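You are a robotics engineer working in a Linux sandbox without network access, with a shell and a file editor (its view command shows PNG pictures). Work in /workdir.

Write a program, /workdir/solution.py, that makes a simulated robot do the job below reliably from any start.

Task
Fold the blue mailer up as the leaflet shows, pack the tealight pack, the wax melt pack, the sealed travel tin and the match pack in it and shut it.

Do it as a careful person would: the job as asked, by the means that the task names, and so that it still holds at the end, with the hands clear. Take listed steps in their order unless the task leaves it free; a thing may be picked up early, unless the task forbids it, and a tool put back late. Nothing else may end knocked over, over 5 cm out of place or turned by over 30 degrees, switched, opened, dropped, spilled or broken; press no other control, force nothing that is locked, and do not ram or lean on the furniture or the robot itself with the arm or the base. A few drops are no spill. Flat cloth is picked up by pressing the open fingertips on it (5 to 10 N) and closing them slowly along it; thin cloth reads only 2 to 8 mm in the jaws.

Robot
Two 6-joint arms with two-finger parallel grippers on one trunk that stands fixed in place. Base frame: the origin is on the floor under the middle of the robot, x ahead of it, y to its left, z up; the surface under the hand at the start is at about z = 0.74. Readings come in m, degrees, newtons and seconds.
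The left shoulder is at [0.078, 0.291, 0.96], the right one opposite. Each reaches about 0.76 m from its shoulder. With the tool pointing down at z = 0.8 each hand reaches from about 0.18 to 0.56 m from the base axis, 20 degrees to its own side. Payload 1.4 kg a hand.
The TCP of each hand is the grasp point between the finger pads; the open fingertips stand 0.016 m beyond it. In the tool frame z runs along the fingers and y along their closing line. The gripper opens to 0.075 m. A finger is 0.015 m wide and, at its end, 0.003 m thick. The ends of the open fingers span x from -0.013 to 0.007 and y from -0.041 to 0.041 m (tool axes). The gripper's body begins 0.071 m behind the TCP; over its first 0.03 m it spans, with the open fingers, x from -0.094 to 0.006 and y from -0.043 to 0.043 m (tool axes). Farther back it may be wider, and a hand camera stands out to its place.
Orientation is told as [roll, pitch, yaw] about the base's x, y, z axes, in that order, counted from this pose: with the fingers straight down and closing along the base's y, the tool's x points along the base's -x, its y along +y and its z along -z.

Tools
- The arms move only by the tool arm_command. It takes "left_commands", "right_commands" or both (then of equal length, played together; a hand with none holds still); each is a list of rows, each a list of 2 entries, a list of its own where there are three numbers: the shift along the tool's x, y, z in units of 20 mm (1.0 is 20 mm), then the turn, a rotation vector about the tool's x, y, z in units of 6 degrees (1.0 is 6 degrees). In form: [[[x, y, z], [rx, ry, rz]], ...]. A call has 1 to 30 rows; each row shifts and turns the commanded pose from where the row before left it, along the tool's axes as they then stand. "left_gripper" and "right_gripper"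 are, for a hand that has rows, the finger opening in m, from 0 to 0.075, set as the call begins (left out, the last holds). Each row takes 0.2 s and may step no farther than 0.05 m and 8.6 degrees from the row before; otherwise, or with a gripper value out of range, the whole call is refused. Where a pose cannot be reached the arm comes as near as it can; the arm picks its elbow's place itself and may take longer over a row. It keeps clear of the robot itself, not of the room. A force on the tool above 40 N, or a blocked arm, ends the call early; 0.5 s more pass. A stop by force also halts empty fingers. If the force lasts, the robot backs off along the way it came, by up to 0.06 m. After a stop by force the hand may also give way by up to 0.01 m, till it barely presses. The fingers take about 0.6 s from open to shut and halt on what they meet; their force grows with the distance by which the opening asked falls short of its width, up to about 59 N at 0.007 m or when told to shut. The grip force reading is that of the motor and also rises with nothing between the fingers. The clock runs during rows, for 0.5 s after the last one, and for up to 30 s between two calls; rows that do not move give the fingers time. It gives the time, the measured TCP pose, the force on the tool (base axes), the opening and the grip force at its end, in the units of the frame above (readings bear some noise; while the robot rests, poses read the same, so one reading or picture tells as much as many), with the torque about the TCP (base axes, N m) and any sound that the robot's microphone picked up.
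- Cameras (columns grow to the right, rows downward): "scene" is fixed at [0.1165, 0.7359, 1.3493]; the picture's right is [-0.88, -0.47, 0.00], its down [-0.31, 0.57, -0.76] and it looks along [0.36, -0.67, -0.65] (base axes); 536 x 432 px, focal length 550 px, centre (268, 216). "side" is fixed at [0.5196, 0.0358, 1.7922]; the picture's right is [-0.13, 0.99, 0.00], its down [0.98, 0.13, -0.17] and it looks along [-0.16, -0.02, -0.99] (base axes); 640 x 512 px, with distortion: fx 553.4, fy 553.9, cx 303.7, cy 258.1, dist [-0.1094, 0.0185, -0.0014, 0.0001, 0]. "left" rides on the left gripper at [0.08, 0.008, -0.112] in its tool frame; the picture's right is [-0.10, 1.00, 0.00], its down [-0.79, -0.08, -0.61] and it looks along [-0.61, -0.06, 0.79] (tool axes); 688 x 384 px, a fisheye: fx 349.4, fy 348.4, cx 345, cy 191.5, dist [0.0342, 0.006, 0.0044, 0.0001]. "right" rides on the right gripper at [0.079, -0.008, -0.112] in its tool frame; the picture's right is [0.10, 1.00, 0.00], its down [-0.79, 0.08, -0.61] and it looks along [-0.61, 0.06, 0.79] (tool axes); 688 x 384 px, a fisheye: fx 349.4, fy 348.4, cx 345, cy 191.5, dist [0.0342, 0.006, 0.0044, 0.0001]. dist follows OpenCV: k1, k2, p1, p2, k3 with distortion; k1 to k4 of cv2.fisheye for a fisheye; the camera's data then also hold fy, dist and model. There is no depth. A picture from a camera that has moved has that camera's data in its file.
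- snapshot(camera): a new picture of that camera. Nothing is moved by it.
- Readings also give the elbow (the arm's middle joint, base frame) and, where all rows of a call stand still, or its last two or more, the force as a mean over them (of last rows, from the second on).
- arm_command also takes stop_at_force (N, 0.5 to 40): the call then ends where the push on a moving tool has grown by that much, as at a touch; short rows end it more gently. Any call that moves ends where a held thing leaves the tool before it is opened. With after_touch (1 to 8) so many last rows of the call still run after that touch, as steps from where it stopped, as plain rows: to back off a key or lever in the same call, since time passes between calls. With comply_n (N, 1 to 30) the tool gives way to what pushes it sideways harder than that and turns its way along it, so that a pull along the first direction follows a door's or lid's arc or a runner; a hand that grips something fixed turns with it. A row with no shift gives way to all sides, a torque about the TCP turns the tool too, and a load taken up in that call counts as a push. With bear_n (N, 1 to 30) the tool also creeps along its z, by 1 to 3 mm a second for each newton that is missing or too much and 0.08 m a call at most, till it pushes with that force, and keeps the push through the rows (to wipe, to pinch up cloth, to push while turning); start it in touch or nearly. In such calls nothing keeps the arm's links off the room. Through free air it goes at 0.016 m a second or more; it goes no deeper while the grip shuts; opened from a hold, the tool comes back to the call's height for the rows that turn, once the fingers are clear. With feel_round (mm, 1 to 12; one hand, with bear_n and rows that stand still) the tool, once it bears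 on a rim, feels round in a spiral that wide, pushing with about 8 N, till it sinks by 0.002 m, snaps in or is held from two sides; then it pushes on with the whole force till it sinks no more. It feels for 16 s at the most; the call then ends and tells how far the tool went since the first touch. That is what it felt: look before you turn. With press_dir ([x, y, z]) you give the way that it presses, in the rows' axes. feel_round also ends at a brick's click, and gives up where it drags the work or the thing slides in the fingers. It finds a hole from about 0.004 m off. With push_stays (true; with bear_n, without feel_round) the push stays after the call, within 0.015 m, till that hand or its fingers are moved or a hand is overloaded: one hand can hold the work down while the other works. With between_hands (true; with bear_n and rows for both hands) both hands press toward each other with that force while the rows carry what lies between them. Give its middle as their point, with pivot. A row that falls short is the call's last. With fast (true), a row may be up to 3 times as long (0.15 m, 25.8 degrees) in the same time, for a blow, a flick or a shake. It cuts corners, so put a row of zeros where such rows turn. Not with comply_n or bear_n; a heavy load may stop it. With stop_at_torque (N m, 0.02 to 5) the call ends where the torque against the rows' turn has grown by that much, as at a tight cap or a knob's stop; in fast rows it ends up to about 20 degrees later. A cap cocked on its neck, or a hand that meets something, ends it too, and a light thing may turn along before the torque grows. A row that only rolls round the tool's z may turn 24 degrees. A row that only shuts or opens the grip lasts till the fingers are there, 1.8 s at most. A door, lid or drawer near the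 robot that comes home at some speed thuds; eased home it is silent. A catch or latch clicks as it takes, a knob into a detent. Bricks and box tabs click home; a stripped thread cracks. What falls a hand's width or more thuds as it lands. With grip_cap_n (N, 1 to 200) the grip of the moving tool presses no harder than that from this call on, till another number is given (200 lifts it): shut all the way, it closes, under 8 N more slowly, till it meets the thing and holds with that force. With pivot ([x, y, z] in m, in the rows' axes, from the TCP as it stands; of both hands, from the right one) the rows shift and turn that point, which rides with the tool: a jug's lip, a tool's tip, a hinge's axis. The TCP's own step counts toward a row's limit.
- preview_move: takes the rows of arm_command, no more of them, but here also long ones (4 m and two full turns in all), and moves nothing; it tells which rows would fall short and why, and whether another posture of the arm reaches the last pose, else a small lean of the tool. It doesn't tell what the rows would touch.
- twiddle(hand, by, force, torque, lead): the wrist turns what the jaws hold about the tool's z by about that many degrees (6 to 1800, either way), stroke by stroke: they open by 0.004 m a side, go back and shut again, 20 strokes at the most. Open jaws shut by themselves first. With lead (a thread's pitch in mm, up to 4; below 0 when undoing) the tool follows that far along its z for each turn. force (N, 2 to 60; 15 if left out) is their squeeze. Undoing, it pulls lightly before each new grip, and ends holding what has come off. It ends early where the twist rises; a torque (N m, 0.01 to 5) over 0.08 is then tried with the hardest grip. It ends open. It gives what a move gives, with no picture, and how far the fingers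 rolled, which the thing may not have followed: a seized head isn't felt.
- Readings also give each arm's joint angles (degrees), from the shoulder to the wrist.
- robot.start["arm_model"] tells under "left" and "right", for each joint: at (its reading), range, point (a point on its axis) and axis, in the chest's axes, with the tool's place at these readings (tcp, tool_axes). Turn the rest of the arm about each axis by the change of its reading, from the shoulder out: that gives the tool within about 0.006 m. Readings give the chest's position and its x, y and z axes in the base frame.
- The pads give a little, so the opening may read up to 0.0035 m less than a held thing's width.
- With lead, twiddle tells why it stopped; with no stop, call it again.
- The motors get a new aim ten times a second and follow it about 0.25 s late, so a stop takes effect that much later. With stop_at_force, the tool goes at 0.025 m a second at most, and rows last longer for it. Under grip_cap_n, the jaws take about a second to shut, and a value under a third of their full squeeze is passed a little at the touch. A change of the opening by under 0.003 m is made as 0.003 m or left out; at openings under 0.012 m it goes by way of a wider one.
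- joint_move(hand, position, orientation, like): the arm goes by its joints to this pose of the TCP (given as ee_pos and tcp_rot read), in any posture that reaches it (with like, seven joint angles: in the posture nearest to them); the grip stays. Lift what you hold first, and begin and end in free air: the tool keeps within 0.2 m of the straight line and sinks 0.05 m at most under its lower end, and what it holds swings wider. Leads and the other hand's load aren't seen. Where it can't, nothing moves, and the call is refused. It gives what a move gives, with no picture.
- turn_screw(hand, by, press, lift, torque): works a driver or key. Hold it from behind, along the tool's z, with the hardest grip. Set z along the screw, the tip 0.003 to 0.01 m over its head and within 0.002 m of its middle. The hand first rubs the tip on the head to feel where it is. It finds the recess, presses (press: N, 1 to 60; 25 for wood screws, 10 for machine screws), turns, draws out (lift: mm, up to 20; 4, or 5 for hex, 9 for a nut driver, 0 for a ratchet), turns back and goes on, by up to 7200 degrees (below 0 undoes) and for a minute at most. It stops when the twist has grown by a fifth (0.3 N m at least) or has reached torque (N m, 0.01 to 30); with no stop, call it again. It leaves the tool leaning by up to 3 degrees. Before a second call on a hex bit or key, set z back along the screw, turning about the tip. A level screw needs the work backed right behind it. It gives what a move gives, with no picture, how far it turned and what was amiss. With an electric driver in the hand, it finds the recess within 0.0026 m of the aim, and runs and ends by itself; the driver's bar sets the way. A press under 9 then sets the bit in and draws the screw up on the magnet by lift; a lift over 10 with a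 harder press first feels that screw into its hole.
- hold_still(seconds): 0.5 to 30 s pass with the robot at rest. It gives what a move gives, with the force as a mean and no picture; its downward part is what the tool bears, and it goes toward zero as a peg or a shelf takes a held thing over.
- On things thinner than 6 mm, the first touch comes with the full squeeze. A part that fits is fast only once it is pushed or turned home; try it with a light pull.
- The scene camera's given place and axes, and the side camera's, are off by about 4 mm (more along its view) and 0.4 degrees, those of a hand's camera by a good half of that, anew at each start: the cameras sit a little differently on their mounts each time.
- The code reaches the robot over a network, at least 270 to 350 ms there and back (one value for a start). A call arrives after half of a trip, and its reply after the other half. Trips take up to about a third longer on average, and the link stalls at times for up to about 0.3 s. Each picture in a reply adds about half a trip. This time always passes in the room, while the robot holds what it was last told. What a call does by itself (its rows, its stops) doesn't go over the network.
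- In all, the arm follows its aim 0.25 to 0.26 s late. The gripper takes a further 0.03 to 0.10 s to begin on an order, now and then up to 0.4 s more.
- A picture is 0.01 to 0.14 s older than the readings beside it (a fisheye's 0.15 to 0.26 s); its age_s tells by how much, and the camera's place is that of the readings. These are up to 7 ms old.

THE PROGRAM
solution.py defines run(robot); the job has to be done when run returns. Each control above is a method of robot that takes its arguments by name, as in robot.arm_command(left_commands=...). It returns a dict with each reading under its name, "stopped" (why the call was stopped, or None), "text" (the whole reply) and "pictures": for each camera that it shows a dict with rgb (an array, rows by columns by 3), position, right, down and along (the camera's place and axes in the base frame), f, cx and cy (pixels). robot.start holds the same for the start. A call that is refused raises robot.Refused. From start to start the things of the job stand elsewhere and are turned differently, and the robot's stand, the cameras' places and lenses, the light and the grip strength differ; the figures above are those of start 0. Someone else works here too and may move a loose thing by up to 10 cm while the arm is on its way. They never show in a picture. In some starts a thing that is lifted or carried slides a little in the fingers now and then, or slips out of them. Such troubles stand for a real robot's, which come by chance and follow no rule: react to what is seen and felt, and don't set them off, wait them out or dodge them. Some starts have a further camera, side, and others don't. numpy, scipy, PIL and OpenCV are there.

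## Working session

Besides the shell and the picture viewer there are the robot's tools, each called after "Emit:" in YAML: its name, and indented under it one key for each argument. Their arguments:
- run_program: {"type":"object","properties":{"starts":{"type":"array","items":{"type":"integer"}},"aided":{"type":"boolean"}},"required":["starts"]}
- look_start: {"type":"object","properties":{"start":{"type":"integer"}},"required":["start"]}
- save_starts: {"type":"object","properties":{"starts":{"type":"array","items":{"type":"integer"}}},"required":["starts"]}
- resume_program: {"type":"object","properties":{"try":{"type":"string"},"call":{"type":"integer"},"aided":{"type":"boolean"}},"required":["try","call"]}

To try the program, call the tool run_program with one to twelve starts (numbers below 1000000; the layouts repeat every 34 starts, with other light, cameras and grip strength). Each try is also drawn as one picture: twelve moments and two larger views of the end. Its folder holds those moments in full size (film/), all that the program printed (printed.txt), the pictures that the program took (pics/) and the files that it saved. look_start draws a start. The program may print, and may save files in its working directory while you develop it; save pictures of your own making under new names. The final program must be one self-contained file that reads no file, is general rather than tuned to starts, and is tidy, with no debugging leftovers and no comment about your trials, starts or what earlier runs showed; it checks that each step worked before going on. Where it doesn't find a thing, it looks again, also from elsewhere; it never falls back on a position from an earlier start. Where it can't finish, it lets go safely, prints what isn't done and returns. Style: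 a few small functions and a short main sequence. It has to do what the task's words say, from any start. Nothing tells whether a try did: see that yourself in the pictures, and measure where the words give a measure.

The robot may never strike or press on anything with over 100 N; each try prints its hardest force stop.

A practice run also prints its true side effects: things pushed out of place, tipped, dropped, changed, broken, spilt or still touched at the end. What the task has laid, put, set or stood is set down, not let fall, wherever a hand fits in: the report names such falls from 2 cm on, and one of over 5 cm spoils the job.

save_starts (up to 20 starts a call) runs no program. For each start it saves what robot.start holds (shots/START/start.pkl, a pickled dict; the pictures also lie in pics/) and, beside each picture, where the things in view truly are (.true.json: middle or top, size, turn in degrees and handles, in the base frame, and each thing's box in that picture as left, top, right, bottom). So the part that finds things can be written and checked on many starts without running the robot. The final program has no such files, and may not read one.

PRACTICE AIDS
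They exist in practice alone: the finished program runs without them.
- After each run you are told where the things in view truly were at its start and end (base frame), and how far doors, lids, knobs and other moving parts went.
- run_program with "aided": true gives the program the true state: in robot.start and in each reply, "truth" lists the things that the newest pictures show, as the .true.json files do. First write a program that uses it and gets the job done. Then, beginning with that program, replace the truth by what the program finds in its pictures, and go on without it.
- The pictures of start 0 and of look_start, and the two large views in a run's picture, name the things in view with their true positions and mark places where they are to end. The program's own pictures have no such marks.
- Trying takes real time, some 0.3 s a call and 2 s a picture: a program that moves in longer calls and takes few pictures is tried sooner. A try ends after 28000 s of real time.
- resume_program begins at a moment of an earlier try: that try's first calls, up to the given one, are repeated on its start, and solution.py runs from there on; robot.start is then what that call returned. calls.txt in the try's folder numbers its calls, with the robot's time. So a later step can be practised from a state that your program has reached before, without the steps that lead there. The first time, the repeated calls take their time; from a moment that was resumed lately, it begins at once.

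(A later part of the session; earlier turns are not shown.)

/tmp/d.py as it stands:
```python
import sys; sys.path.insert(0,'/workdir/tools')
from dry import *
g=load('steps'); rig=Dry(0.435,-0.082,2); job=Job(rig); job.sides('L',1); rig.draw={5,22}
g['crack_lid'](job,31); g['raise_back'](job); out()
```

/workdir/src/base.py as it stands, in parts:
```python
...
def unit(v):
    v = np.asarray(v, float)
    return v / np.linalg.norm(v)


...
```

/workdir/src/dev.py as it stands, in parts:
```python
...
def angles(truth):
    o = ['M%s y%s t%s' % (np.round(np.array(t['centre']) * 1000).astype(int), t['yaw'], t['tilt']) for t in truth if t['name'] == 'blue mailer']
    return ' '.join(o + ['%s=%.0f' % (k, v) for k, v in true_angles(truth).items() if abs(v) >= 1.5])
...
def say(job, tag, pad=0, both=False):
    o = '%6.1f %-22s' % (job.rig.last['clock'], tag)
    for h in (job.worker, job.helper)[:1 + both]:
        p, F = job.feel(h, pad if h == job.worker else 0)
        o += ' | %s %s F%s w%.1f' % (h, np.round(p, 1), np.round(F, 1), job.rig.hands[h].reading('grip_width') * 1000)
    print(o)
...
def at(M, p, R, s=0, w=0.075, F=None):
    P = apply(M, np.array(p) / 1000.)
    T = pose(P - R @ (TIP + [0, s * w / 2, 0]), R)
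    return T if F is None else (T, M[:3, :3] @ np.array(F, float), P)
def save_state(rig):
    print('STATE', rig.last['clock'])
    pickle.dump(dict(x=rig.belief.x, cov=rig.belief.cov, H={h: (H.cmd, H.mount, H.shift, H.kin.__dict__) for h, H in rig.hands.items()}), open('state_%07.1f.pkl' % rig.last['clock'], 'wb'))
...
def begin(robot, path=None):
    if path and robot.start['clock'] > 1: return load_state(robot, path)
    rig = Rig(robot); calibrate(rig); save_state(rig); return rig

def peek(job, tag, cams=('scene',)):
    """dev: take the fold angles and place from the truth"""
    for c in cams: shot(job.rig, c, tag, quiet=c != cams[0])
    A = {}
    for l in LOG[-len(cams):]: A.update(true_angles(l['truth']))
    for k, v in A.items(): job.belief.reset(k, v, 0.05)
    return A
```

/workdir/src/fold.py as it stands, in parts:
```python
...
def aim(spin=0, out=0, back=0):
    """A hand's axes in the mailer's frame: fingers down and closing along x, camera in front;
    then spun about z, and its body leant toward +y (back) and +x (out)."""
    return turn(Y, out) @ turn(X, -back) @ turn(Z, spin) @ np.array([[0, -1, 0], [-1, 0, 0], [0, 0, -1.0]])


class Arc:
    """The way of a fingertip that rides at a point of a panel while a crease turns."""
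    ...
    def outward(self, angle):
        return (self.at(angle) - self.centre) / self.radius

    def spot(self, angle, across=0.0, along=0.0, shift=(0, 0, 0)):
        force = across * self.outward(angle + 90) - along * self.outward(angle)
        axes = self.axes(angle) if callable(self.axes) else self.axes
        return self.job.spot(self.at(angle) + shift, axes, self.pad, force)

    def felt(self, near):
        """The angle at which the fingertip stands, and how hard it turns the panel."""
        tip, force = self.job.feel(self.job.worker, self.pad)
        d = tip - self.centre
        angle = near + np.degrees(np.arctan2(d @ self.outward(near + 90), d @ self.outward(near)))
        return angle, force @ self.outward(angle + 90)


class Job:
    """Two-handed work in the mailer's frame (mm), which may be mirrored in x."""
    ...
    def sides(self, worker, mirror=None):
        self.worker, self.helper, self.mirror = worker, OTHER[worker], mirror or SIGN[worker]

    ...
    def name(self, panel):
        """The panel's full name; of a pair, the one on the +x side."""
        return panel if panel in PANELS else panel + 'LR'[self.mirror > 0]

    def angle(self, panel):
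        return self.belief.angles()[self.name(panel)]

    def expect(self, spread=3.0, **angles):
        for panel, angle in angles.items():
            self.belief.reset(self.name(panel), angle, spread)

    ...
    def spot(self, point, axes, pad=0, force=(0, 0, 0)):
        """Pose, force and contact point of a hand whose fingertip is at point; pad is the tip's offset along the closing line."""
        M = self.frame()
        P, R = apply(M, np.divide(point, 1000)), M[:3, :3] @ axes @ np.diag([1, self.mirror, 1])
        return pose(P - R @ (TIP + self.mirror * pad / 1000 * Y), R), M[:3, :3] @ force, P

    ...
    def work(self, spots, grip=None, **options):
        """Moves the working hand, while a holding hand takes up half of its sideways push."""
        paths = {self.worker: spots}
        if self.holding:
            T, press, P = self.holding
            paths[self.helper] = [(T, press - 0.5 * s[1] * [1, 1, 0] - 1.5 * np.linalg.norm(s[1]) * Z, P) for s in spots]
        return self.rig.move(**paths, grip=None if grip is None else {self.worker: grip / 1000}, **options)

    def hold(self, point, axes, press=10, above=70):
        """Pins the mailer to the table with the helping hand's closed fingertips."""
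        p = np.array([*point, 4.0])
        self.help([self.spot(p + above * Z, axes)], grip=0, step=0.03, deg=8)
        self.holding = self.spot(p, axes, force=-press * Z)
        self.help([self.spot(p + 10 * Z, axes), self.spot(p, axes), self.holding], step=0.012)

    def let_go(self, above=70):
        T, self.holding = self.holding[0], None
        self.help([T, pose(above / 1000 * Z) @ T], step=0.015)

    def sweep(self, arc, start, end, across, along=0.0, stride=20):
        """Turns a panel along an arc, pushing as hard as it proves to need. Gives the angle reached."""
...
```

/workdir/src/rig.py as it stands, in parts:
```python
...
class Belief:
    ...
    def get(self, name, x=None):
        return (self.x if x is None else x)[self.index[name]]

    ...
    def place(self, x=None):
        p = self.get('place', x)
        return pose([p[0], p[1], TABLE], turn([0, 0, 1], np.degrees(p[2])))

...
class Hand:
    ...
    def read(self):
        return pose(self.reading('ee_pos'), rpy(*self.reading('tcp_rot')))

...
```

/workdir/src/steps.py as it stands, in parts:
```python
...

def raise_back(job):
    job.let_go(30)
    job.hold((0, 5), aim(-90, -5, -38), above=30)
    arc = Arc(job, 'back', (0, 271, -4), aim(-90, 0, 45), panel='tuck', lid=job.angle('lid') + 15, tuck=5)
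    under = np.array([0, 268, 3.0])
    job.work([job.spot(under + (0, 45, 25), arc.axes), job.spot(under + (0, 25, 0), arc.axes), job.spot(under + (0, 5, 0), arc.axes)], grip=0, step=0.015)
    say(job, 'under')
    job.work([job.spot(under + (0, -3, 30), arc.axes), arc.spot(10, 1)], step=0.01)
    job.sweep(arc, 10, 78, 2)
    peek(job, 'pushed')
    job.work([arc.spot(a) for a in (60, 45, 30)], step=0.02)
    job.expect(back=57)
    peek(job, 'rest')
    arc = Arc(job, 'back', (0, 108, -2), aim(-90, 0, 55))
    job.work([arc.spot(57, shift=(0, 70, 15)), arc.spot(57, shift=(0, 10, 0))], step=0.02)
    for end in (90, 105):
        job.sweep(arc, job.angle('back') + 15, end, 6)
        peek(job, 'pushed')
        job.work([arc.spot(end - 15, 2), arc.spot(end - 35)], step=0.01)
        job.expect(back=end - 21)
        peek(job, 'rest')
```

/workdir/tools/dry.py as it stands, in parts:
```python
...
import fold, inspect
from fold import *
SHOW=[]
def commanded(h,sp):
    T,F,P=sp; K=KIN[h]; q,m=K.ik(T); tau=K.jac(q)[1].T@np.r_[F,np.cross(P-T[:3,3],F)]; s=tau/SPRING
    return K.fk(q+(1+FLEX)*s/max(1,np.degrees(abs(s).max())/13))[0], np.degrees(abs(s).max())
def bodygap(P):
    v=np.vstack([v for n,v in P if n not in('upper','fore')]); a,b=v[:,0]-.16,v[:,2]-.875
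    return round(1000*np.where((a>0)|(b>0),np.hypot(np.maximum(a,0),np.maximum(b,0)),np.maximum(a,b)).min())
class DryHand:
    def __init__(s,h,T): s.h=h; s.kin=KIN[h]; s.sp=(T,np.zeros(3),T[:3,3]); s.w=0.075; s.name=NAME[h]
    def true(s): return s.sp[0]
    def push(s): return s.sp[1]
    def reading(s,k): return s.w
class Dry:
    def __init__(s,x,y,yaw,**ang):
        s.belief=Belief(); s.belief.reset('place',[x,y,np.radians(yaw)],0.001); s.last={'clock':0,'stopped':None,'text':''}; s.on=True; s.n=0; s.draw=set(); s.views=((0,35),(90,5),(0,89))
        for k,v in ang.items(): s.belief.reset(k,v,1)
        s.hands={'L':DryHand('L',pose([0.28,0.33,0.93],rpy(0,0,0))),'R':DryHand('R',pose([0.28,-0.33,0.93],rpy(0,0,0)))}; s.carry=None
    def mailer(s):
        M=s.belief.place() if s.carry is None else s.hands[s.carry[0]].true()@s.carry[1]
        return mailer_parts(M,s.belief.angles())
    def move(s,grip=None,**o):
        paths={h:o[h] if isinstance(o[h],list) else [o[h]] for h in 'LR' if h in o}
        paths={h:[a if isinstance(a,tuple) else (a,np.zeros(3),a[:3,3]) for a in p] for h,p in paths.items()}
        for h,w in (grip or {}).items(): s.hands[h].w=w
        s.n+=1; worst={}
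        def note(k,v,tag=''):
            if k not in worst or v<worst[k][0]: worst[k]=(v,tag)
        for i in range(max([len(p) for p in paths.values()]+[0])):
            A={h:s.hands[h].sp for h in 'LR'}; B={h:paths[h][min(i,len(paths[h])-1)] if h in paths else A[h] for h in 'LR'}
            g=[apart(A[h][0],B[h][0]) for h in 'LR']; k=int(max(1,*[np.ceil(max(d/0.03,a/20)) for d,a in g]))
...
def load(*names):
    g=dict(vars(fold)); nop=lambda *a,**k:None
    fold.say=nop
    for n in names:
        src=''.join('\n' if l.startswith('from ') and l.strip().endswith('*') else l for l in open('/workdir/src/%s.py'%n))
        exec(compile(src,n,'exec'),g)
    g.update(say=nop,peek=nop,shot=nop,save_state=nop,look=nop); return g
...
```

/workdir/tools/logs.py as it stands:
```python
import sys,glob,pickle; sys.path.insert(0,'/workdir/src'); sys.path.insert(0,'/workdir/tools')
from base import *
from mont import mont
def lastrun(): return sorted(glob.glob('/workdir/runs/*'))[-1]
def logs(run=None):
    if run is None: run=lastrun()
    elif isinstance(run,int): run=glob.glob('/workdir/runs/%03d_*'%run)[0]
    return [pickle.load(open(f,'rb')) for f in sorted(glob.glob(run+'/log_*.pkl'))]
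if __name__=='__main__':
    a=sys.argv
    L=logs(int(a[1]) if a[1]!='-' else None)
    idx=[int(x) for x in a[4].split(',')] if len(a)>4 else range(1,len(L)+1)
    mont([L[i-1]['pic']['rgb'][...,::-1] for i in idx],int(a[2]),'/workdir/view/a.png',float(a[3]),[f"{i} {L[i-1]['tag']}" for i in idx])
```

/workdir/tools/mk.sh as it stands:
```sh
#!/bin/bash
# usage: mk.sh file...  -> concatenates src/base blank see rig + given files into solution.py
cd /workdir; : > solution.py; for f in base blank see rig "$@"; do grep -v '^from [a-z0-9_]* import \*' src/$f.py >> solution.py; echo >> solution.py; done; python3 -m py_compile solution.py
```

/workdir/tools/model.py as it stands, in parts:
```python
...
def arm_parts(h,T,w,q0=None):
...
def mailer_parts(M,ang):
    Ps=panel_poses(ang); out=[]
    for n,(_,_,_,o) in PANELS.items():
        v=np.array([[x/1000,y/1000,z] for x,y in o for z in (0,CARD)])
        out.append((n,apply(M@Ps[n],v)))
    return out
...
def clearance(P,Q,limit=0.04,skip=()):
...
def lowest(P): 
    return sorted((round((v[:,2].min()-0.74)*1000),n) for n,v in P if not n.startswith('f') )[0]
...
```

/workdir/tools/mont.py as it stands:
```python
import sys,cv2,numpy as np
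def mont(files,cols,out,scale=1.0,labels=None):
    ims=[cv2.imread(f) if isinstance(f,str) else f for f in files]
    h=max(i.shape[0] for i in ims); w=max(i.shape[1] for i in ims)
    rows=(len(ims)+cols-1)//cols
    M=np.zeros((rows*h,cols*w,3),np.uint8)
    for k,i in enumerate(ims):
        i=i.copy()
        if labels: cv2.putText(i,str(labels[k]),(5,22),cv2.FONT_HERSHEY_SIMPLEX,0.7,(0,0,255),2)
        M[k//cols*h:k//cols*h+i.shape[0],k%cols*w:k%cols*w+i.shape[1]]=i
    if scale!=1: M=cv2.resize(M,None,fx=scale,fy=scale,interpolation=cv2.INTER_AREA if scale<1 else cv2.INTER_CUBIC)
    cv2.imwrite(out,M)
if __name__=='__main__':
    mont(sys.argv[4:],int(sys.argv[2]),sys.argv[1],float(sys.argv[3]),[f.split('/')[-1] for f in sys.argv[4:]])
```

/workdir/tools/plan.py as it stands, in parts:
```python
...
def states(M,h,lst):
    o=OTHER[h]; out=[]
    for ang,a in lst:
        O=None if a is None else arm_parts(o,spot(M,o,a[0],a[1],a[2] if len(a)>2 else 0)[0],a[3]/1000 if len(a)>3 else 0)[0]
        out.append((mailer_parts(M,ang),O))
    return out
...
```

```bash
cd /workdir
python3 - <<'E'
s=open('/workdir/src/steps.py').read()
a=s.index('def raise_back')
s=s[:a]+'''def raise_back(job):
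    job.let_go(30)
    job.hold((0, -10), aim(-90, -5, -38), above=30)
    rod, bend = aim(-90, 0, 45), job.angle('lid')
    under = np.array([0, 268, 3.0])
    job.work([job.spot(under + shift, rod) for shift in ((0, 45, 25), (0, 25, 0), (0, 5, 0), (0, -3, 30))], grip=0, step=0.015)
    way = [(10, 'tuck', 271, 10), (30, 'tuck', 271, 15), (50, 'tuck', 268, 18), (62, 'lid', 215, 15), (72, 'lid', 160, 9), (80, 'back', 106, 0)]
    job.work([Arc(job, 'back', (0, y, -2), aim(-90, 0, 50), panel, lid=bend + give, tuck=3).spot(a, 120 / (y - 59)) for a, panel, y, give in way], step=0.015)
    job.expect(back=80)
    peek(job, 'slid')
    arc = Arc(job, 'back', (0, 106, -2), lambda a: aim(-90, 0, np.interp(a, (100, 150), (50, 35))))
    job.sweep(arc, 80, 135, 3)
    peek(job, 'pushed')
    job.sweep(arc, 135, 150, 7)
    peek(job, 'pushed', ('scene', 'left', 'right'))
    job.work([arc.spot(a, max(0, (a - 100) / 10)) for a in (135, 120, 100, 85)] + [job.spot((0, 200, 70), rod)], step=0.015)
    job.expect(back=85, lid=-10)
    peek(job, 'rest')
'''
open('/workdir/src/steps.py','w').write(s)
E
cat > src/e1.py <<'E'
def run(robot):
    rig = begin(robot, '/workdir/runs/022_start14/state_00061.2.pkl'); job = Job(rig); job.sides('L', 1)
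    job.holding = job.spot((0, 100, 4), aim(-90, -5, -12), force=-10 * Z)
    raise_back(job); save_state(rig)
E
tools/mk.sh dev fold steps e1; python3 /tmp/d.py
```

```text
 1 crack_lid:6 
 2 crack_lid:6 R back:f=0(@1)
 3 crack_lid:9 R back:f=0(@0)
 4 crack_lid:10 L lid:f=11(@2) L tuck:f=0(@2) R back:f=0(@0)
 5 crack_lid:12 R back:f=0(@0)
 6 crack_lid:15 R back:f=0(@0)
 7 raise_back:21 R back:f=0(@0)
 8 raise_back:22 
 9 raise_back:22 R base:f=0(@1)
10 raise_back:25 L tuck:f=0(@3) R base:f=0(@0)
11 raise_back:27 R base:f=0(@0)
12 raise_back:31 L back:f=0(@0) L lid:f=0(@0) R base:f=0(@0)
13 raise_back:31 L back:f=0(@0) L lid:f=0(@1) R base:f=0(@0)
14 raise_back:31 L back:f=0(@0) L lid:f=2(@1) R base:f=0(@0) R lid:rail=6(@0) R tuck:j56=6(@0) R tuck:j6=9(@0) R tuck:rail=9(@0) R wingR:rail=6(@0)
15 raise_back:33 L back:f=0(@0) L lid:f=5(@1) LR=33(f-1/f+1@1) R base:f=0(@0) R lid:cam=12(@0) R lid:f=0(@0) R lid:motor=0(@0) R lid:rail=0(@0) R spring=-12 R tuck:cam=7(@0) R tuck:j56=0(@0) R tuck:j6=0(@0) R tuck:motor=0(@0) R tuck:rail=1(@0) R tuck:rod=0(@0) R wingR:f=8(@0) R wingR:rail=0(@0)
16 raise_back:35 R base:f=0(@0) R lid:cam=11(@0) R lid:f=0(@0) R lid:motor=11(@0) R lid:rail=0(@0) R tuck:motor=8(@0) R tuck:rail=0(@0) R wingR:f=6(@0) R wingR:rail=0(@0)
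```

Emit:
resume_program:
  try: "022_start14"
  call: 33
  aided: true

```text
start 14: the program ran to its end; ended at 100 s after 23 calls; force stops 0; side effects: sampler box is still touched; picture: runs/025_start14/film.png
truly, at the start (base frame, m): blue mailer middle [0.435, -0.082, 0.741], turned 2.0 degrees; tealight pack middle [0.445, 0.307, 0.749], turned 145.0 degrees; blue mailer inside top [0.435, -0.078, 0.743], turned 2.0 degrees; wax melt pack middle [0.692, 0.286, 0.749], turned -147.0 degrees; sealed travel tin middle [0.583, -0.344, 0.75], turned 106.0 degrees; match pack middle [0.487, -0.296, 0.748], turned 131.0 degrees; blue votive cup middle [0.39, -0.51, 0.766], turned -90.0 degrees; green votive cup middle [0.39, -0.61, 0.766], turned -90.0 degrees; white votive cup middle [0.49, -0.51, 0.766], turned -90.0 degrees; red votive cup middle [0.49, -0.61, 0.766], turned -90.0 degrees; blue mailer left lid wing middle [0.325, 0.09, 0.741], turned to 0.0 degrees (shut 90.0, open 0.0); blue mailer left back ear middle [0.316, 0.001, 0.741], turned to 0.0 degrees (shut 90.0, open 0.0); blue mailer lid middle [0.429, 0.093, 0.741], turned to -0.0 degrees (shut 90.0, open 0.0); blue mailer left inner wall middle [0.249, -0.089, 0.741], turned to -0.0 degrees (shut 90.0, open 0.0); blue mailer left wall top middle [0.281, -0.088, 0.741], turned to -0.0 degrees (shut 90.0, open 0.0); blue mailer tuck flap middle [0.426, 0.175, 0.741], turned to -0.0 degrees (shut 90.0, open 0.0)
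truly, at the end (base frame, m): blue mailer middle [0.436, -0.083, 0.741], turned 2.0 degrees; tealight pack middle [0.445, 0.307, 0.749], turned 145.0 degrees; blue mailer inside top [0.435, -0.079, 0.743], turned 2.0 degrees; wax melt pack middle [0.692, 0.286, 0.749], turned -147.0 degrees; sealed travel tin middle [0.583, -0.344, 0.75], turned 106.0 degrees; match pack middle [0.487, -0.296, 0.748], turned 131.0 degrees; blue mailer front wall middle [0.439, -0.17, 0.742], turned to 0.1 degrees (shut 90.0, open 0.0); blue mailer back wall middle [0.433, -0.022, 0.771], turned to 85.9 degrees (shut 90.0, open 0.0); blue mailer right outer wall middle [0.558, -0.078, 0.742], turned to 0.0 degrees (shut 90.0, open 0.0); blue mailer left outer wall middle [0.313, -0.087, 0.742], turned to 0.0 degrees (shut 90.0, open 0.0); blue mailer right front ear middle [0.555, -0.165, 0.742], turned to 0.0 degrees (shut 90.0, open 0.0); blue mailer lid middle [0.433, -0.01, 0.856], turned to -5.2 degrees (shut 90.0, open 0.0); blue mailer left front ear middle [0.323, -0.174, 0.742], turned to 0.0 degrees (shut 90.0, open 0.0); blue mailer right back ear middle [0.548, -0.01, 0.769], turned to -16.3 degrees (shut 90.0, open 0.0); blue mailer left back ear middle [0.318, -0.019, 0.769], turned to -16.3 degrees (shut 90.0, open 0.0); blue mailer right wall top middle [0.59, -0.077, 0.742], turned to -0.0 degrees (shut 90.0, open 0.0)
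truly, parts that move: blue mailer left lid wing turns from 90 (shut) to 0 (open) degrees: 0 at the start, 0 to 0 on the way, 0 at the end; blue mailer left back ear turns from 90 (shut) to 0 (open) degrees: 0 at the start, -35.6 to 0 on the way, -16.3 at the end; blue mailer lid turns from 90 (shut) to 0 (open) degrees: -0 at the start, -32.5 to 30.5 on the way, -5.2 at the end; blue mailer left inner wall turns from 90 (shut) to 0 (open) degrees: -0 at the start, -0 to -0 on the way, -0 at the end; blue mailer left wall top turns from 90 (shut) to 0 (open) degrees: -0 at the start, -0 to -0 on the way, -0 at the end; blue mailer tuck flap turns from 90 (shut) to 0 (open) degrees: -0 at the start, -0 to 7.3 on the way, 1.2 at the end; blue mailer left front ear turns from 90 (shut) to 0 (open) degrees: -0 at the start, -0 to -0 on the way, 0 at the end; blue mailer front wall turns from 90 (shut) to 0 (open) degrees: 0 at the start, 0 to 0.1 on the way, 0.1 at the end
  #1 slid M[436 -82 741] y2.0 t0 back=86 lid=24
  79.8 back 100>102.8 T3.3    | L [ 4.5 50.  59. ] F[-0.4 -3.  -1.9] w0.0
  81.4 back 120>118.3 T4.5    | L [ 4.9 35.5 53.3] F[-0.1 -3.5 -3.2] w0.0
  82.8 back 135>129.3 T6.8    | L [ 5.1 25.9 47.8] F[-0.  -4.6 -5.2] w0.0
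  84.2 back 135>132.3 T7.4    | L [ 5.5 23.6 46. ] F[-0.3 -5.  -5.7] w0.0
  85.5 back 135>132.9 T8.3    | L [ 5.6 23.4 45.2] F[-0.1 -5.8 -6. ] w0.0
  86.7 back 135>133.6 T8.8    | L [ 5.7 23.  44.8] F[-0.2 -6.1 -6.4] w0.0
  #2 pushed M[436 -82 741] y2.0 t0 back=136 lid=-11 bearR=-3 bearL=-3
  88.5 back 150>137.3 T11.3   | L [ 5.6 20.7 41.9] F[ 0.3 -6.6 -9.5] w0.0
  89.9 back 150>140.1 T14.6   | L [ 6.6 19.1 39.6] F[  0.3  -8.3 -12.3] w0.0
  91.3 back 150>142.5 T16.9   | L [ 6.8 17.6 37.8] F[  0.2  -9.5 -14.2] w0.0
  92.5 back 150>144.4 T18.7   | L [ 7.4 16.8 36. ] F[  0.3 -10.4 -15.7] w0.0
  93.7 back 150>145.4 T19.9   | L [ 7.8 16.3 35.3] F[  0.1 -10.9 -16.8] w0.0
  #3 pushed M[436 -83 741] y2.0 t0 back=149 lid=-32 bearR=-34 bearL=-34
  #6 rest M[436 -83 741] y2.0 t0 back=86 lid=-5 bearR=-16 bearL=-16
STATE 99.9
```

```bash
cd /workdir; python3 tools/logs.py - 3 0.75 2,3,4,5,6; tail -3 runs/025_start14/calls.txt; ls runs/025_start14/film
```

```text
54 94.9 s snapshot
55 99.9 s arm_command
56 100.2 s snapshot
00_0s.png
01_13s.png
02_25s.png
03_31s.png
04_43s.png
05_57s.png
06_68s.png
07_78s.png
08_87s.png
09_93s.png
10_100s.png
11_100s.png
```

View /workdir/view/a.png

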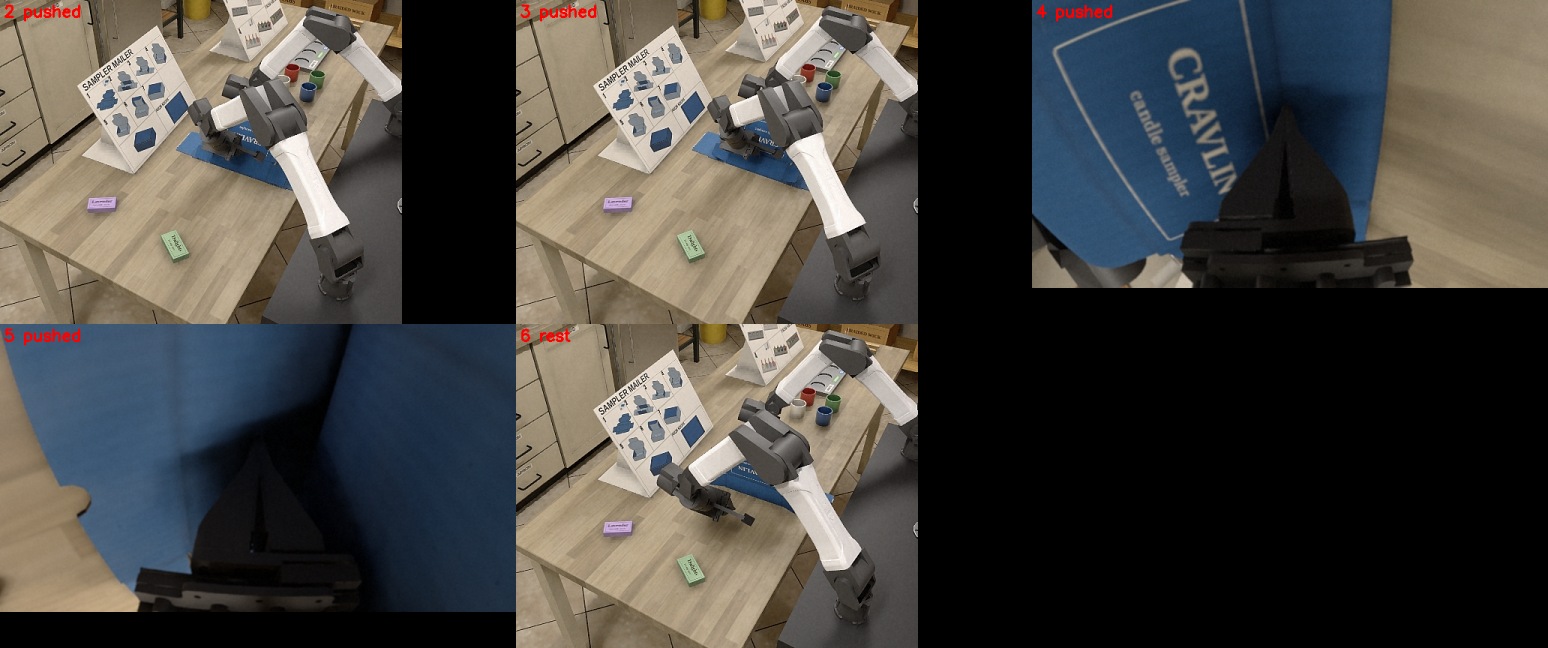

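```bash
cd /workdir
rm tools/plan.py; cat >> tools/dry.py <<'E'
import itertools
def grid(**kw): return [dict(zip(kw,v)) for v in itertools.product(*kw.values())]
def margins(job,hands,ang,touch,cache=None):
    """hands: {side:(spot,w_mm)}, touch: {side: panels the fingers may touch}"""
    A={**job.belief.angles(),**{job.name(k):v for k,v in ang.items()}}; G=mailer_parts(job.belief.place(),A); P={}; o={}
    for h,(sp,w) in hands.items():
        P[h],q,m=arm_parts(h,sp[0],w/1000); o['ik']=min(o.get('ik',99),round(m)); o['body']=min(o.get('body',99),bodygap(P[h])); o['low']=min(o.get('low',99),lowest(P[h])[0])
        if m<0: return o
        t=[job.name(k) for k in touch.get(h,())]
        if h in touch:
            c=[(d,a,b) for d,a,b in clearance(P[h],G,0.025) if not(a[:2] in('f+','f-') and b in t)]
            if c and c[0][0]<o.get('card',99): o['card']=c[0][0]; o['_c']=c[0][1]+'/'+c[0][2]
    if len(P)==2:
        c=clearance(P['L'],P['R'],0.05)
        if c: o['LR']=c[0][0]; o['_lr']=c[0][1]+'/'+c[0][2]
    return o
W=dict(ik=1.3,body=1,low=0.9,card=2,LR=0.8)
def search(job,cands,states,n=6,cost=lambda c:0):
    """states(c) -> list of (hands, angles, touch)"""
    res=[]
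    for c in cands:
        worst={}; floor=sorted([r[0] for r in res]+[-99]*n)[-n]
        for hands,ang,touch in states(c):
            m=margins(job,hands,ang,touch)
            for k,v in m.items():
                if k[0]!='_' and v<worst.get(k,99):
                    worst[k]=v
                    if k=='card': worst['_c']=m['_c']
                    if k=='LR': worst['_lr']=m['_lr']
            s=min([40]+[W[k]*v for k,v in worst.items() if k[0]!='_'])-cost(c)
            if s<floor: break
        res.append((s,c,worst))
    for s,c,w in sorted(res,key=lambda r:-r[0])[:n]: print('  %.0f'%s,str(c).replace("'",''),str(w).replace("'",''))
E
cat > /tmp/s.py <<'E'
import sys; sys.path.insert(0,'/workdir/tools')
from dry import *
print(np.degrees(KIN['R'].lo),np.degrees(KIN['R'].hi))
for xc in (0.40,0.44):
    rig=Dry(xc,0,-90,back=86,lid=-5,bearL=-16,bearR=-16); job=Job(rig); job.sides('R')
    print('holder',xc)
    search(job,grid(x=(-30,-55),y=(15,28),s=(-90,-60,-30,0,30,60,90),o=(-15,-30,-45),b=(0,-12)),lambda c:[({'L':(job.spot((c['x'],c['y'],3),aim(c['s'],c['o'],c['b'])),0)},dict(front=a,fearL=e,fearR=e),{'L':('base',)}) for a,e in((150,-34),(110,0))],n=4,cost=lambda c:-c['o']*.1)
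    print('under')
    search(job,grid(x=(40,),s=(-90,-60,-45,-30,60,90,120,135),o=(0,15,30,45),b=(-30,-40,-50)),lambda c:[({'R':(job.spot((c['x'],y,4),aim(c['s'],c['o'],c['b'])),0)},dict(front=20),{'R':('front','fear')}) for y in(-135,-104)],n=6,cost=lambda c:(c['b']+50)*.4)
E
time python3 /tmp/s.py
```

```text
[-148.  -88.    2.  -88.    2. -118.] [173. 118. 175.  88. 178. 118.]
holder 0.4
  24 {x: -30, y: 28, s: -90, o: -15, b: -12} {ik: 68, low: 74, card: 13, _c: j6/tuck}
  20 {x: -55, y: 28, s: -90, o: -15, b: -12} {ik: 67, low: 74, card: 11, _c: j6/tuck}
  19 {x: -30, y: 28, s: -90, o: -30, b: -12} {ik: 65, low: 62, card: 11, _c: rail/lid}
  19 {x: -55, y: 28, s: -90, o: -30, b: -12} {ik: 61, low: 62, card: 11, _c: rail/wingL}
under
  -11 {x: 40, s: 90, o: 30, b: -30} {ik: 22, body: -3, low: 46}
  -13 {x: 40, s: 90, o: 15, b: -30} {ik: 35, body: -5, low: 53}
  -16 {x: 40, s: 90, o: 0, b: -30} {ik: 50, body: -8, low: 56}
  -21 {x: 40, s: 60, o: 0, b: -30} {ik: 50, body: -13, low: 58}
  -21 {x: 40, s: 60, o: 15, b: -30} {ik: 35, body: -13, low: 60}
  -21 {x: 40, s: 60, o: 30, b: -30} {ik: 22, body: -13, low: 37}
holder 0.44
  20 {x: -30, y: 28, s: -90, o: -15, b: -12} {ik: 63, low: 74, card: 11, _c: j6/tuck}
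  19 {x: -30, y: 28, s: -90, o: -30, b: -12} {ik: 66, low: 62, card: 11, _c: j6/tuck}
  19 {x: -55, y: 28, s: -90, o: -30, b: -12} {ik: 64, low: 62, card: 11, _c: j6/tuck}
  18 {x: -55, y: 28, s: -90, o: -15, b: -12} {ik: 64, low: 74, card: 10, _c: j6/tuck}
under
  19 {x: 40, s: 60, o: 0, b: -30} {ik: 54, body: 27, low: 58}
  19 {x: 40, s: 60, o: 15, b: -30} {ik: 40, body: 27, low: 60}
  19 {x: 40, s: 60, o: 30, b: -30} {ik: 28, body: 27, low: 37}
  14 {x: 40, s: 90, o: 15, b: -30} {ik: 39, body: 22, low: 53}
  10 {x: 40, s: 90, o: 0, b: -30} {ik: 53, body: 18, low: 56}
  9 {x: 40, s: 90, o: 30, b: -30} {ik: 27, body: 17, low: 46}
real	0m6.423s
user	0m6.486s
sys	0m0.095s
```

```bash
cd /workdir; cat > /tmp/s.py <<'E'
import sys; sys.path.insert(0,'/workdir/tools')
from dry import *
for xc,yc,yaw in ((0.43,-0.06,0),(0.43,0,-45),(0.46,0,-60),(0.50,0,-90)):
    rig=Dry(xc,yc,yaw,back=86,lid=-5,bearL=-16,bearR=-16); job=Job(rig); job.sides('R',1)
    print('== ',xc,yaw)
    def wk(c,a): return Arc(job,'front',(c['wx'],-105,-2),aim(c['ws'],c['wo'],c['wb'])).spot(a)
    print('under')
    search(job,grid(x=(45,),s=(-120,-90,-60,60,90,120),o=(0,15,30),b=(-45,)),lambda c:[({'R':(job.spot((c['x'],y,4),aim(c['s'],c['o'],c['b'])),0)},dict(front=20),{'R':('front','fear')}) for y in(-135,-104)],n=3,cost=lambda c:(c['b']+50)*.4)
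    print('holder')
    search(job,grid(x=(-40,),y=(15,25),s=(-120,-90,-60,60,90,120),o=(-10,-25,-40),b=(0,-10,-20),wx=(45,),ws=(-90 if yaw>-50 else 90,),wo=(10,),wb=(-40,)),lambda c:[({'L':(job.spot((c['x'],c['y'],3),aim(c['s'],c['o'],c['b'])),0),'R':(wk(c,a),0)},dict(front=a,fearL=e,fearR=e),{'L':('base',)}) for a,e in((150,-34),(110,0))],n=4,cost=lambda c:-c['o']*.1)
E
time python3 /tmp/s.py
```

```text
==  0.43 0
under
  30 {x: 45, s: -60, o: 0, b: -45} {ik: 43, low: 35}
  28 {x: 45, s: -90, o: 0, b: -45} {ik: 42, low: 33}
  19 {x: 45, s: -60, o: 15, b: -45} {ik: 16, low: 30}
holder
  20 {x: -40, y: 25, s: -90, o: -25, b: -10, wx: 45, ws: -90, wo: 10, wb: -40} {ik: 30, body: 80, low: 47, card: 11, _c: rail/wingL, LR: 31, _lr: j6/cam}
  11 {x: -40, y: 15, s: -90, o: -10, b: 0, wx: 45, ws: -90, wo: 10, wb: -40} {ik: 30, low: 47, card: 6, _c: rail/lid, LR: 20, _lr: rail/f+1}
  10 {x: -40, y: 25, s: -90, o: -10, b: -10, wx: 45, ws: -90, wo: 10, wb: -40} {ik: 27, low: 47, card: 13, _c: rail/lid, LR: 14, _lr: rail/f+1}
  10 {x: -40, y: 25, s: -90, o: -40, b: -10, wx: 45, ws: -90, wo: 10, wb: -40} {ik: 30, body: 63, low: 37, card: 7, _c: rail/fearL, LR: 44, _lr: j6/cam}
==  0.43 -45
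under
  30 {x: 45, s: -60, o: 0, b: -45} {ik: 26, body: 49, low: 35}
  28 {x: 45, s: -90, o: 0, b: -45} {ik: 24, body: 57, low: 33}
  25 {x: 45, s: 60, o: 15, b: -45} {ik: 21, body: 67, low: 35}
holder
  20 {x: -40, y: 25, s: -90, o: -25, b: -10, wx: 45, ws: -90, wo: 10, wb: -40} {ik: 43, low: 47, card: 11, _c: rail/wingL, LR: 42, _lr: rail/f+1}
  12 {x: -40, y: 25, s: -120, o: -25, b: -10, wx: 45, ws: -90, wo: 10, wb: -40} {ik: 43, low: 47, card: 7, _c: f-1/front, LR: 23, _lr: rail/cam}
  11 {x: -40, y: 15, s: -90, o: -10, b: 0, wx: 45, ws: -90, wo: 10, wb: -40} {ik: 43, low: 47, card: 6, _c: rail/lid, LR: 20, _lr: rail/f+1}
  10 {x: -40, y: 25, s: -90, o: -10, b: -10, wx: 45, ws: -90, wo: 10, wb: -40} {ik: 43, low: 47, card: 13, _c: rail/lid, LR: 14, _lr: rail/f+1}
==  0.46 -60
under
  28 {x: 45, s: 60, o: 0, b: -45} {ik: 23, body: 37, low: 35}
  27 {x: 45, s: -60, o: 0, b: -45} {ik: 22, body: 41, low: 35}
  25 {x: 45, s: 60, o: 15, b: -45} {ik: 21, body: 50, low: 35}
holder
  8 {x: -40, y: 15, s: -90, o: -10, b: 0, wx: 45, ws: 90, wo: 10, wb: -40} {ik: 39, low: 63, card: 5, _c: j6/tuck, LR: 11, _lr: rail/f-1}
  7 {x: -40, y: 15, s: -90, o: -25, b: 0, wx: 45, ws: 90, wo: 10, wb: -40} {ik: 39, low: 63, card: 5, _c: rail/lid, LR: 12, _lr: rail/rail}
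  6 {x: -40, y: 15, s: -120, o: -40, b: 0, wx: 45, ws: 90, wo: 10, wb: -40} {ik: 39, low: 47, card: 5, _c: f-1/front, LR: 12, _lr: rail/rail}
  3 {x: -40, y: 25, s: -120, o: -40, b: -10, wx: 45, ws: 90, wo: 10, wb: -40} {ik: 39, low: 46, card: 4, _c: rail/fearL, LR: 9, _lr: rail/f-1}
==  0.5 -90
under
  30 {x: 45, s: 60, o: 0, b: -45} {ik: 51, body: 51, low: 35}
  30 {x: 45, s: 60, o: 15, b: -45} {ik: 40, body: 50, low: 35}
  28 {x: 45, s: 90, o: 0, b: -45} {ik: 50, body: 35, low: 33}
holder
  3 {x: -40, y: 25, s: -120, o: -40, b: -10, wx: 45, ws: 90, wo: 10, wb: -40} {ik: 33, low: 46, card: 4, _c: rail/fearL, LR: 9, _lr: rail/f-1}
  3 {x: -40, y: 15, s: 90, o: -10, b: -10, wx: 45, ws: 90, wo: 10, wb: -40} {ik: 3, low: 63, card: 4, _c: f+1/fearL, LR: 16, _lr: cam/rail}
  3 {x: -40, y: 25, s: 90, o: -10, b: -10, wx: 45, ws: 90, wo: 10, wb: -40} {ik: 3, low: 63, card: 2, _c: j6/wingL, LR: 26, _lr: cam/rail}
  2 {x: -40, y: 15, s: -120, o: -40, b: 0, wx: 45, ws: 90, wo: 10, wb: -40} {ik: 26, low: 47, card: 3, _c: j6/wingL, LR: 12, _lr: rail/rail}
real	0m11.334s
user	0m11.389s
sys	0m0.089s
```

```bash
cd /workdir; python3 - <<'E'
s=open('/workdir/src/steps.py').read()
a=s.index('def raise_back')
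s='''from fold import *


def crack(job, arc, height, push):
    """Lifts a flat panel by a finger's friction on its edge, till the crease keeps a slight bend."""
    edge, out = arc.at(0) * (1, 1, 0), unit(arc.outward(0) * (1, 1, 0))
    job.work([job.spot(edge + 12 * out + 50 * Z, arc.axes, arc.pad)], grip=40, step=0.03, deg=8)
    job.work([job.spot(edge + gap * out, arc.axes, arc.pad, -inward * out - down * Z) for gap, inward, down in ((9, 0, 0), (8, 0, 4), (0, 1, 4), (0, push, 3))], step=0.008)
    say(job, 'in', arc.pad, True)
    job.work([arc.spot(a, min(a / 20, 1) * 200 / arc.radius, push) for a in np.linspace(0, height, 6)[1:]], step=0.008, wait=1)
    say(job, 'top %.1f %.1f' % arc.felt(height), arc.pad, True)
    peek(job, 'top')
    job.work([arc.spot(height - 12, 1, push - 1), arc.spot(height - 22, 0, push / 2), arc.spot(height - 24), arc.spot(height - 24, shift=20 * out)], step=0.008)
    job.expect(**{arc.crease: height - 21})
    peek(job, 'rest')


def crack_front(job):
    job.hold((-30, 0), aim(-90, -5, 20))
    crack(job, Arc(job, 'front', (-30, -116.5, 1), aim(-90, 0, -10), pad=-20), 36, 8)
    job.let_go()


def crack_lid(job):
    job.hold((0, 100), aim(-90, -5, -12))
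    crack(job, Arc(job, 'lid', (0, 283, 1), aim(-90, 0, 10), panel='tuck', pad=20, tuck=6), 30, 7)
    job.let_go(30)


'''+s[a:].replace("    job.let_go(30)\n","")
open('/workdir/src/steps.py','w').write(s)
E
cat > src/e1.py <<'E'
def run(robot):
    rig = begin(robot, '/workdir/runs/022_start14/state_00039.1.pkl'); job = Job(rig); job.sides('R', 1)
    crack_front(job); save_state(rig)
E
cat > /tmp/d.py <<'E'
import sys; sys.path.insert(0,'/workdir/tools')
from dry import *
g=load('steps'); rig=Dry(0.435,-0.082,2); job=Job(rig); job.sides('R',1)
g['crack_front'](job); out()
E
tools/mk.sh dev fold steps e1; python3 /tmp/d.py
```

```text
 1 crack_front:19 
 2 crack_front:19 L base:f=0(@1)
 3 crack:7 L base:f=0(@0)
 4 crack:8 L base:f=0(@0) R front:f=0(@2) cmdLR=24(j6/f+1@3)
 5 crack:10 L base:f=0(@0) R front:f=5(@0) cmdLR=12(j6/f+1@4)
 6 crack:13 L base:f=0(@0) R front:f=9(@2) cmdLR=22(j6/f+1@0)
 7 crack_front:21 L base:f=0(@0)
```

Emit:
resume_program:
  try: "022_start14"
  call: 25
  aided: true

```text
start 14: the program ran to its end; ended at 62 s after 9 calls; force stops 0; side effects: none; picture: runs/026_start14/film.png
truly, at the start (base frame, m): blue mailer middle [0.435, -0.082, 0.741], turned 2.0 degrees; tealight pack middle [0.445, 0.307, 0.749], turned 145.0 degrees; blue mailer inside top [0.435, -0.078, 0.743], turned 2.0 degrees; wax melt pack middle [0.692, 0.286, 0.749], turned -147.0 degrees; sealed travel tin middle [0.583, -0.344, 0.75], turned 106.0 degrees; match pack middle [0.487, -0.296, 0.748], turned 131.0 degrees; blue votive cup middle [0.39, -0.51, 0.766], turned -90.0 degrees; green votive cup middle [0.39, -0.61, 0.766], turned -90.0 degrees; white votive cup middle [0.49, -0.51, 0.766], turned -90.0 degrees; red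 votive cup middle [0.49, -0.61, 0.766], turned -90.0 degrees; blue mailer left lid wing middle [0.325, 0.09, 0.741], turned to 0.0 degrees (shut 90.0, open 0.0); blue mailer left back ear middle [0.316, 0.001, 0.741], turned to 0.0 degrees (shut 90.0, open 0.0); blue mailer lid middle [0.429, 0.093, 0.741], turned to -0.0 degrees (shut 90.0, open 0.0); blue mailer left inner wall middle [0.249, -0.089, 0.741], turned to -0.0 degrees (shut 90.0, open 0.0); blue mailer left wall top middle [0.281, -0.088, 0.741], turned to -0.0 degrees (shut 90.0, open 0.0); blue mailer tuck flap middle [0.426, 0.175, 0.741], turned to -0.0 degrees (shut 90.0, open 0.0)
truly, at the end (base frame, m): blue mailer middle [0.435, -0.082, 0.741], turned 2.0 degrees; tealight pack middle [0.445, 0.307, 0.749], turned 145.0 degrees; blue mailer inside top [0.435, -0.078, 0.743], turned 2.0 degrees; wax melt pack middle [0.692, 0.286, 0.749], turned -147.0 degrees; sealed travel tin middle [0.583, -0.344, 0.75], turned 106.0 degrees; match pack middle [0.487, -0.296, 0.748], turned 131.0 degrees; blue mailer front wall middle [0.439, -0.169, 0.742], turned to 0.1 degrees (shut 90.0, open 0.0); blue mailer left front ear middle [0.323, -0.173, 0.742], turned to 0.0 degrees (shut 90.0, open 0.0); blue mailer back wall middle [0.432, 0.006, 0.741], turned to -0.0 degrees (shut 90.0, open 0.0); blue mailer left outer wall middle [0.313, -0.086, 0.742], turned to 0.0 degrees (shut 90.0, open 0.0); blue mailer right front ear middle [0.555, -0.164, 0.742], turned to 0.0 degrees (shut 90.0, open 0.0); blue mailer left back ear middle [0.316, 0.0, 0.742], turned to 0.0 degrees (shut 90.0, open 0.0); blue mailer left wall top middle [0.281, -0.088, 0.742], turned to -0.0 degrees (shut 90.0, open 0.0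); blue mailer right outer wall middle [0.558, -0.077, 0.742], turned to 0.0 degrees (shut 90.0, open 0.0); blue mailer left inner wall middle [0.249, -0.089, 0.742], turned to -0.0 degrees (shut 90.0, open 0.0); blue mailer right back ear middle [0.548, 0.009, 0.742], turned to 0.0 degrees (shut 90.0, open 0.0)
truly, parts that move: blue mailer left lid wing turns from 90 (shut) to 0 (open) degrees: 0 at the start, 0 to 0 on the way, 0 at the end; blue mailer left back ear turns from 90 (shut) to 0 (open) degrees: 0 at the start, 0 to 0 on the way, 0 at the end; blue mailer lid turns from 90 (shut) to 0 (open) degrees: -0 at the start, -0 to -0 on the way, -0 at the end; blue mailer left inner wall turns from 90 (shut) to 0 (open) degrees: -0 at the start, -0 to -0 on the way, -0 at the end; blue mailer left wall top turns from 90 (shut) to 0 (open) degrees: -0 at the start, -0 to -0 on the way, -0 at the end; blue mailer tuck flap turns from 90 (shut) to 0 (open) degrees: -0 at the start, -0 to -0 on the way, -0 at the end; blue mailer left front ear turns from 90 (shut) to 0 (open) degrees: -0 at the start, -0 to -0 on the way, 0 at the end; blue mailer front wall turns from 90 (shut) to 0 (open) degrees: 0 at the start, 0 to 0.1 on the way, 0.1 at the end
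  53.3 in                     | R [ -27.3 -119.    -0. ] F[-0.2  8.6 -2.9] w40.7 | L [-29.3   0.1   6.8] F[  0.4  -4.5 -23.9] w0.0
  !! 54.5 None ['right hand out of reach, approached as far as the arm can: row 2 (row 2: the arm would meet the other arm; short by 0.008 m and 0.0 degrees)']
  54.5 top -1.7 15.3          | R [ -26.8 -122.9   -0.9] F[-2.5  5.5 15.5] w40.7 | L [-28.6   0.4   7.1] F[  0.6  -4.8 -24.4] w0.0
  #1 top M[435 -82 741] y2.0 t0
  #2 rest M[435 -82 741] y2.0 t0
STATE 61.5
```

```bash
cd /workdir; sed -i 's/- 1.5 \* np.linalg.norm(s\[1\]) \* Z/- np.linalg.norm(s[1]) * Z/; s/def hold(self, point, axes, press=10/def hold(self, point, axes, press=7/' src/fold.py; sed -i "s/job.hold((-30, 0), aim(-90, -5, 20))/job.hold((-30, 12), aim(-90, -5, 15))/" src/steps.py; sed -i 's/clearance(Q\[.L.\],Q\[.R.\],0.035)/clearance(Q["L"],Q["R"],0.05)/' tools/dry.py; tools/mk.sh dev fold steps e1; python3 /tmp/d.py
```

```text
 1 crack_front:19 
 2 crack_front:19 L base:f=0(@1)
 3 crack:7 L base:f=0(@0)
 4 crack:8 L base:f=0(@0) R front:f=0(@2) cmdLR=22(j6/f+1@3)
 5 crack:10 L base:f=0(@0) LR=43(rail/f+1@4) R front:f=5(@0) cmdLR=0(j6/f+1@3)
 6 crack:13 L base:f=0(@0) LR=47(rail/f+1@0) R front:f=9(@2) cmdLR=14(j6/f+1@0)
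 7 crack_front:21 L base:f=0(@0)
```

Emit:
resume_program:
  try: "022_start14"
  call: 25
  aided: true

```text
start 14: the program ran to its end; ended at 60 s after 9 calls; force stops 0; side effects: none; picture: runs/027_start14/film.png
truly, at the start (base frame, m): blue mailer middle [0.435, -0.082, 0.741], turned 2.0 degrees; tealight pack middle [0.445, 0.307, 0.749], turned 145.0 degrees; blue mailer inside top [0.435, -0.078, 0.743], turned 2.0 degrees; wax melt pack middle [0.692, 0.286, 0.749], turned -147.0 degrees; sealed travel tin middle [0.583, -0.344, 0.75], turned 106.0 degrees; match pack middle [0.487, -0.296, 0.748], turned 131.0 degrees; blue votive cup middle [0.39, -0.51, 0.766], turned -90.0 degrees; green votive cup middle [0.39, -0.61, 0.766], turned -90.0 degrees; white votive cup middle [0.49, -0.51, 0.766], turned -90.0 degrees; red votive cup middle [0.49, -0.61, 0.766], turned -90.0 degrees; blue mailer left lid wing middle [0.325, 0.09, 0.741], turned to 0.0 degrees (shut 90.0, open 0.0); blue mailer left back ear middle [0.316, 0.001, 0.741], turned to 0.0 degrees (shut 90.0, open 0.0); blue mailer lid middle [0.429, 0.093, 0.741], turned to -0.0 degrees (shut 90.0, open 0.0); blue mailer left inner wall middle [0.249, -0.089, 0.741], turned to -0.0 degrees (shut 90.0, open 0.0); blue mailer left wall top middle [0.281, -0.088, 0.741], turned to -0.0 degrees (shut 90.0, open 0.0); blue mailer tuck flap middle [0.426, 0.175, 0.741], turned to -0.0 degrees (shut 90.0, open 0.0)
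truly, at the end (base frame, m): blue mailer middle [0.435, -0.082, 0.742], turned 2.0 degrees; tealight pack middle [0.445, 0.307, 0.749], turned 145.0 degrees; blue mailer inside top [0.435, -0.078, 0.743], turned 2.0 degrees; wax melt pack middle [0.692, 0.286, 0.749], turned -147.0 degrees; sealed travel tin middle [0.583, -0.344, 0.75], turned 106.0 degrees; match pack middle [0.487, -0.296, 0.748], turned 131.0 degrees; blue mailer front wall middle [0.439, -0.169, 0.742], turned to 0.0 degrees (shut 90.0, open 0.0); blue mailer left front ear middle [0.323, -0.173, 0.742], turned to 0.0 degrees (shut 90.0, open 0.0); blue mailer back wall middle [0.432, 0.007, 0.742], turned to -0.0 degrees (shut 90.0, open 0.0); blue mailer left outer wall middle [0.313, -0.086, 0.742], turned to 0.0 degrees (shut 90.0, open 0.0); blue mailer left back ear middle [0.316, 0.001, 0.742], turned to 0.0 degrees (shut 90.0, open 0.0); blue mailer right front ear middle [0.555, -0.164, 0.742], turned to 0.0 degrees (shut 90.0, open 0.0); blue mailer left wall top middle [0.281, -0.088, 0.742], turned to -0.0 degrees (shut 90.0, open 0.0); blue mailer right outer wall middle [0.558, -0.077, 0.742], turned to 0.0 degrees (shut 90.0, open 0.0); blue mailer left inner wall middle [0.249, -0.089, 0.742], turned to -0.0 degrees (shut 90.0, open 0.0); blue mailer right back ear middle [0.548, 0.009, 0.742], turned to 0.0 degrees (shut 90.0, open 0.0)
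truly, parts that move: blue mailer left lid wing turns from 90 (shut) to 0 (open) degrees: 0 at the start, 0 to 0 on the way, 0 at the end; blue mailer left back ear turns from 90 (shut) to 0 (open) degrees: 0 at the start, 0 to 0 on the way, 0 at the end; blue mailer lid turns from 90 (shut) to 0 (open) degrees: -0 at the start, -0 to -0 on the way, 0 at the end; blue mailer left inner wall turns from 90 (shut) to 0 (open) degrees: -0 at the start, -0 to -0 on the way, -0 at the end; blue mailer left wall top turns from 90 (shut) to 0 (open) degrees: -0 at the start, -0 to -0 on the way, -0 at the end; blue mailer tuck flap turns from 90 (shut) to 0 (open) degrees: -0 at the start, -0 to -0 on the way, -0 at the end; blue mailer left front ear turns from 90 (shut) to 0 (open) degrees: -0 at the start, -0 to -0 on the way, 0 at the end; blue mailer front wall turns from 90 (shut) to 0 (open) degrees: 0 at the start, 0 to 0.7 on the way, 0 at the end
  52.5 in                     | R [ -28.6 -119.4   -0.1] F[-0.1  8.7 -2.9] w40.7 | L [-27.8  14.4   6.2] F[  0.3  -4.6 -16.6] w0.0
  !! 53.7 None ['right hand out of reach, approached as far as the arm can: row 2 (row 2: the arm would meet the other arm; short by 0.005 m and 0.0 degrees)']
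  53.7 top -1.3 14.9          | R [ -27.9 -123.    -0.5] F[-2.2  5.6 15.1] w40.7 | L [-27.6  14.4   6.6] F[  0.2  -4.9 -16.8] w0.0
  #1 top M[435 -82 741] y2.0 t0
  #2 rest M[435 -82 741] y2.0 t0
STATE 60.2
```

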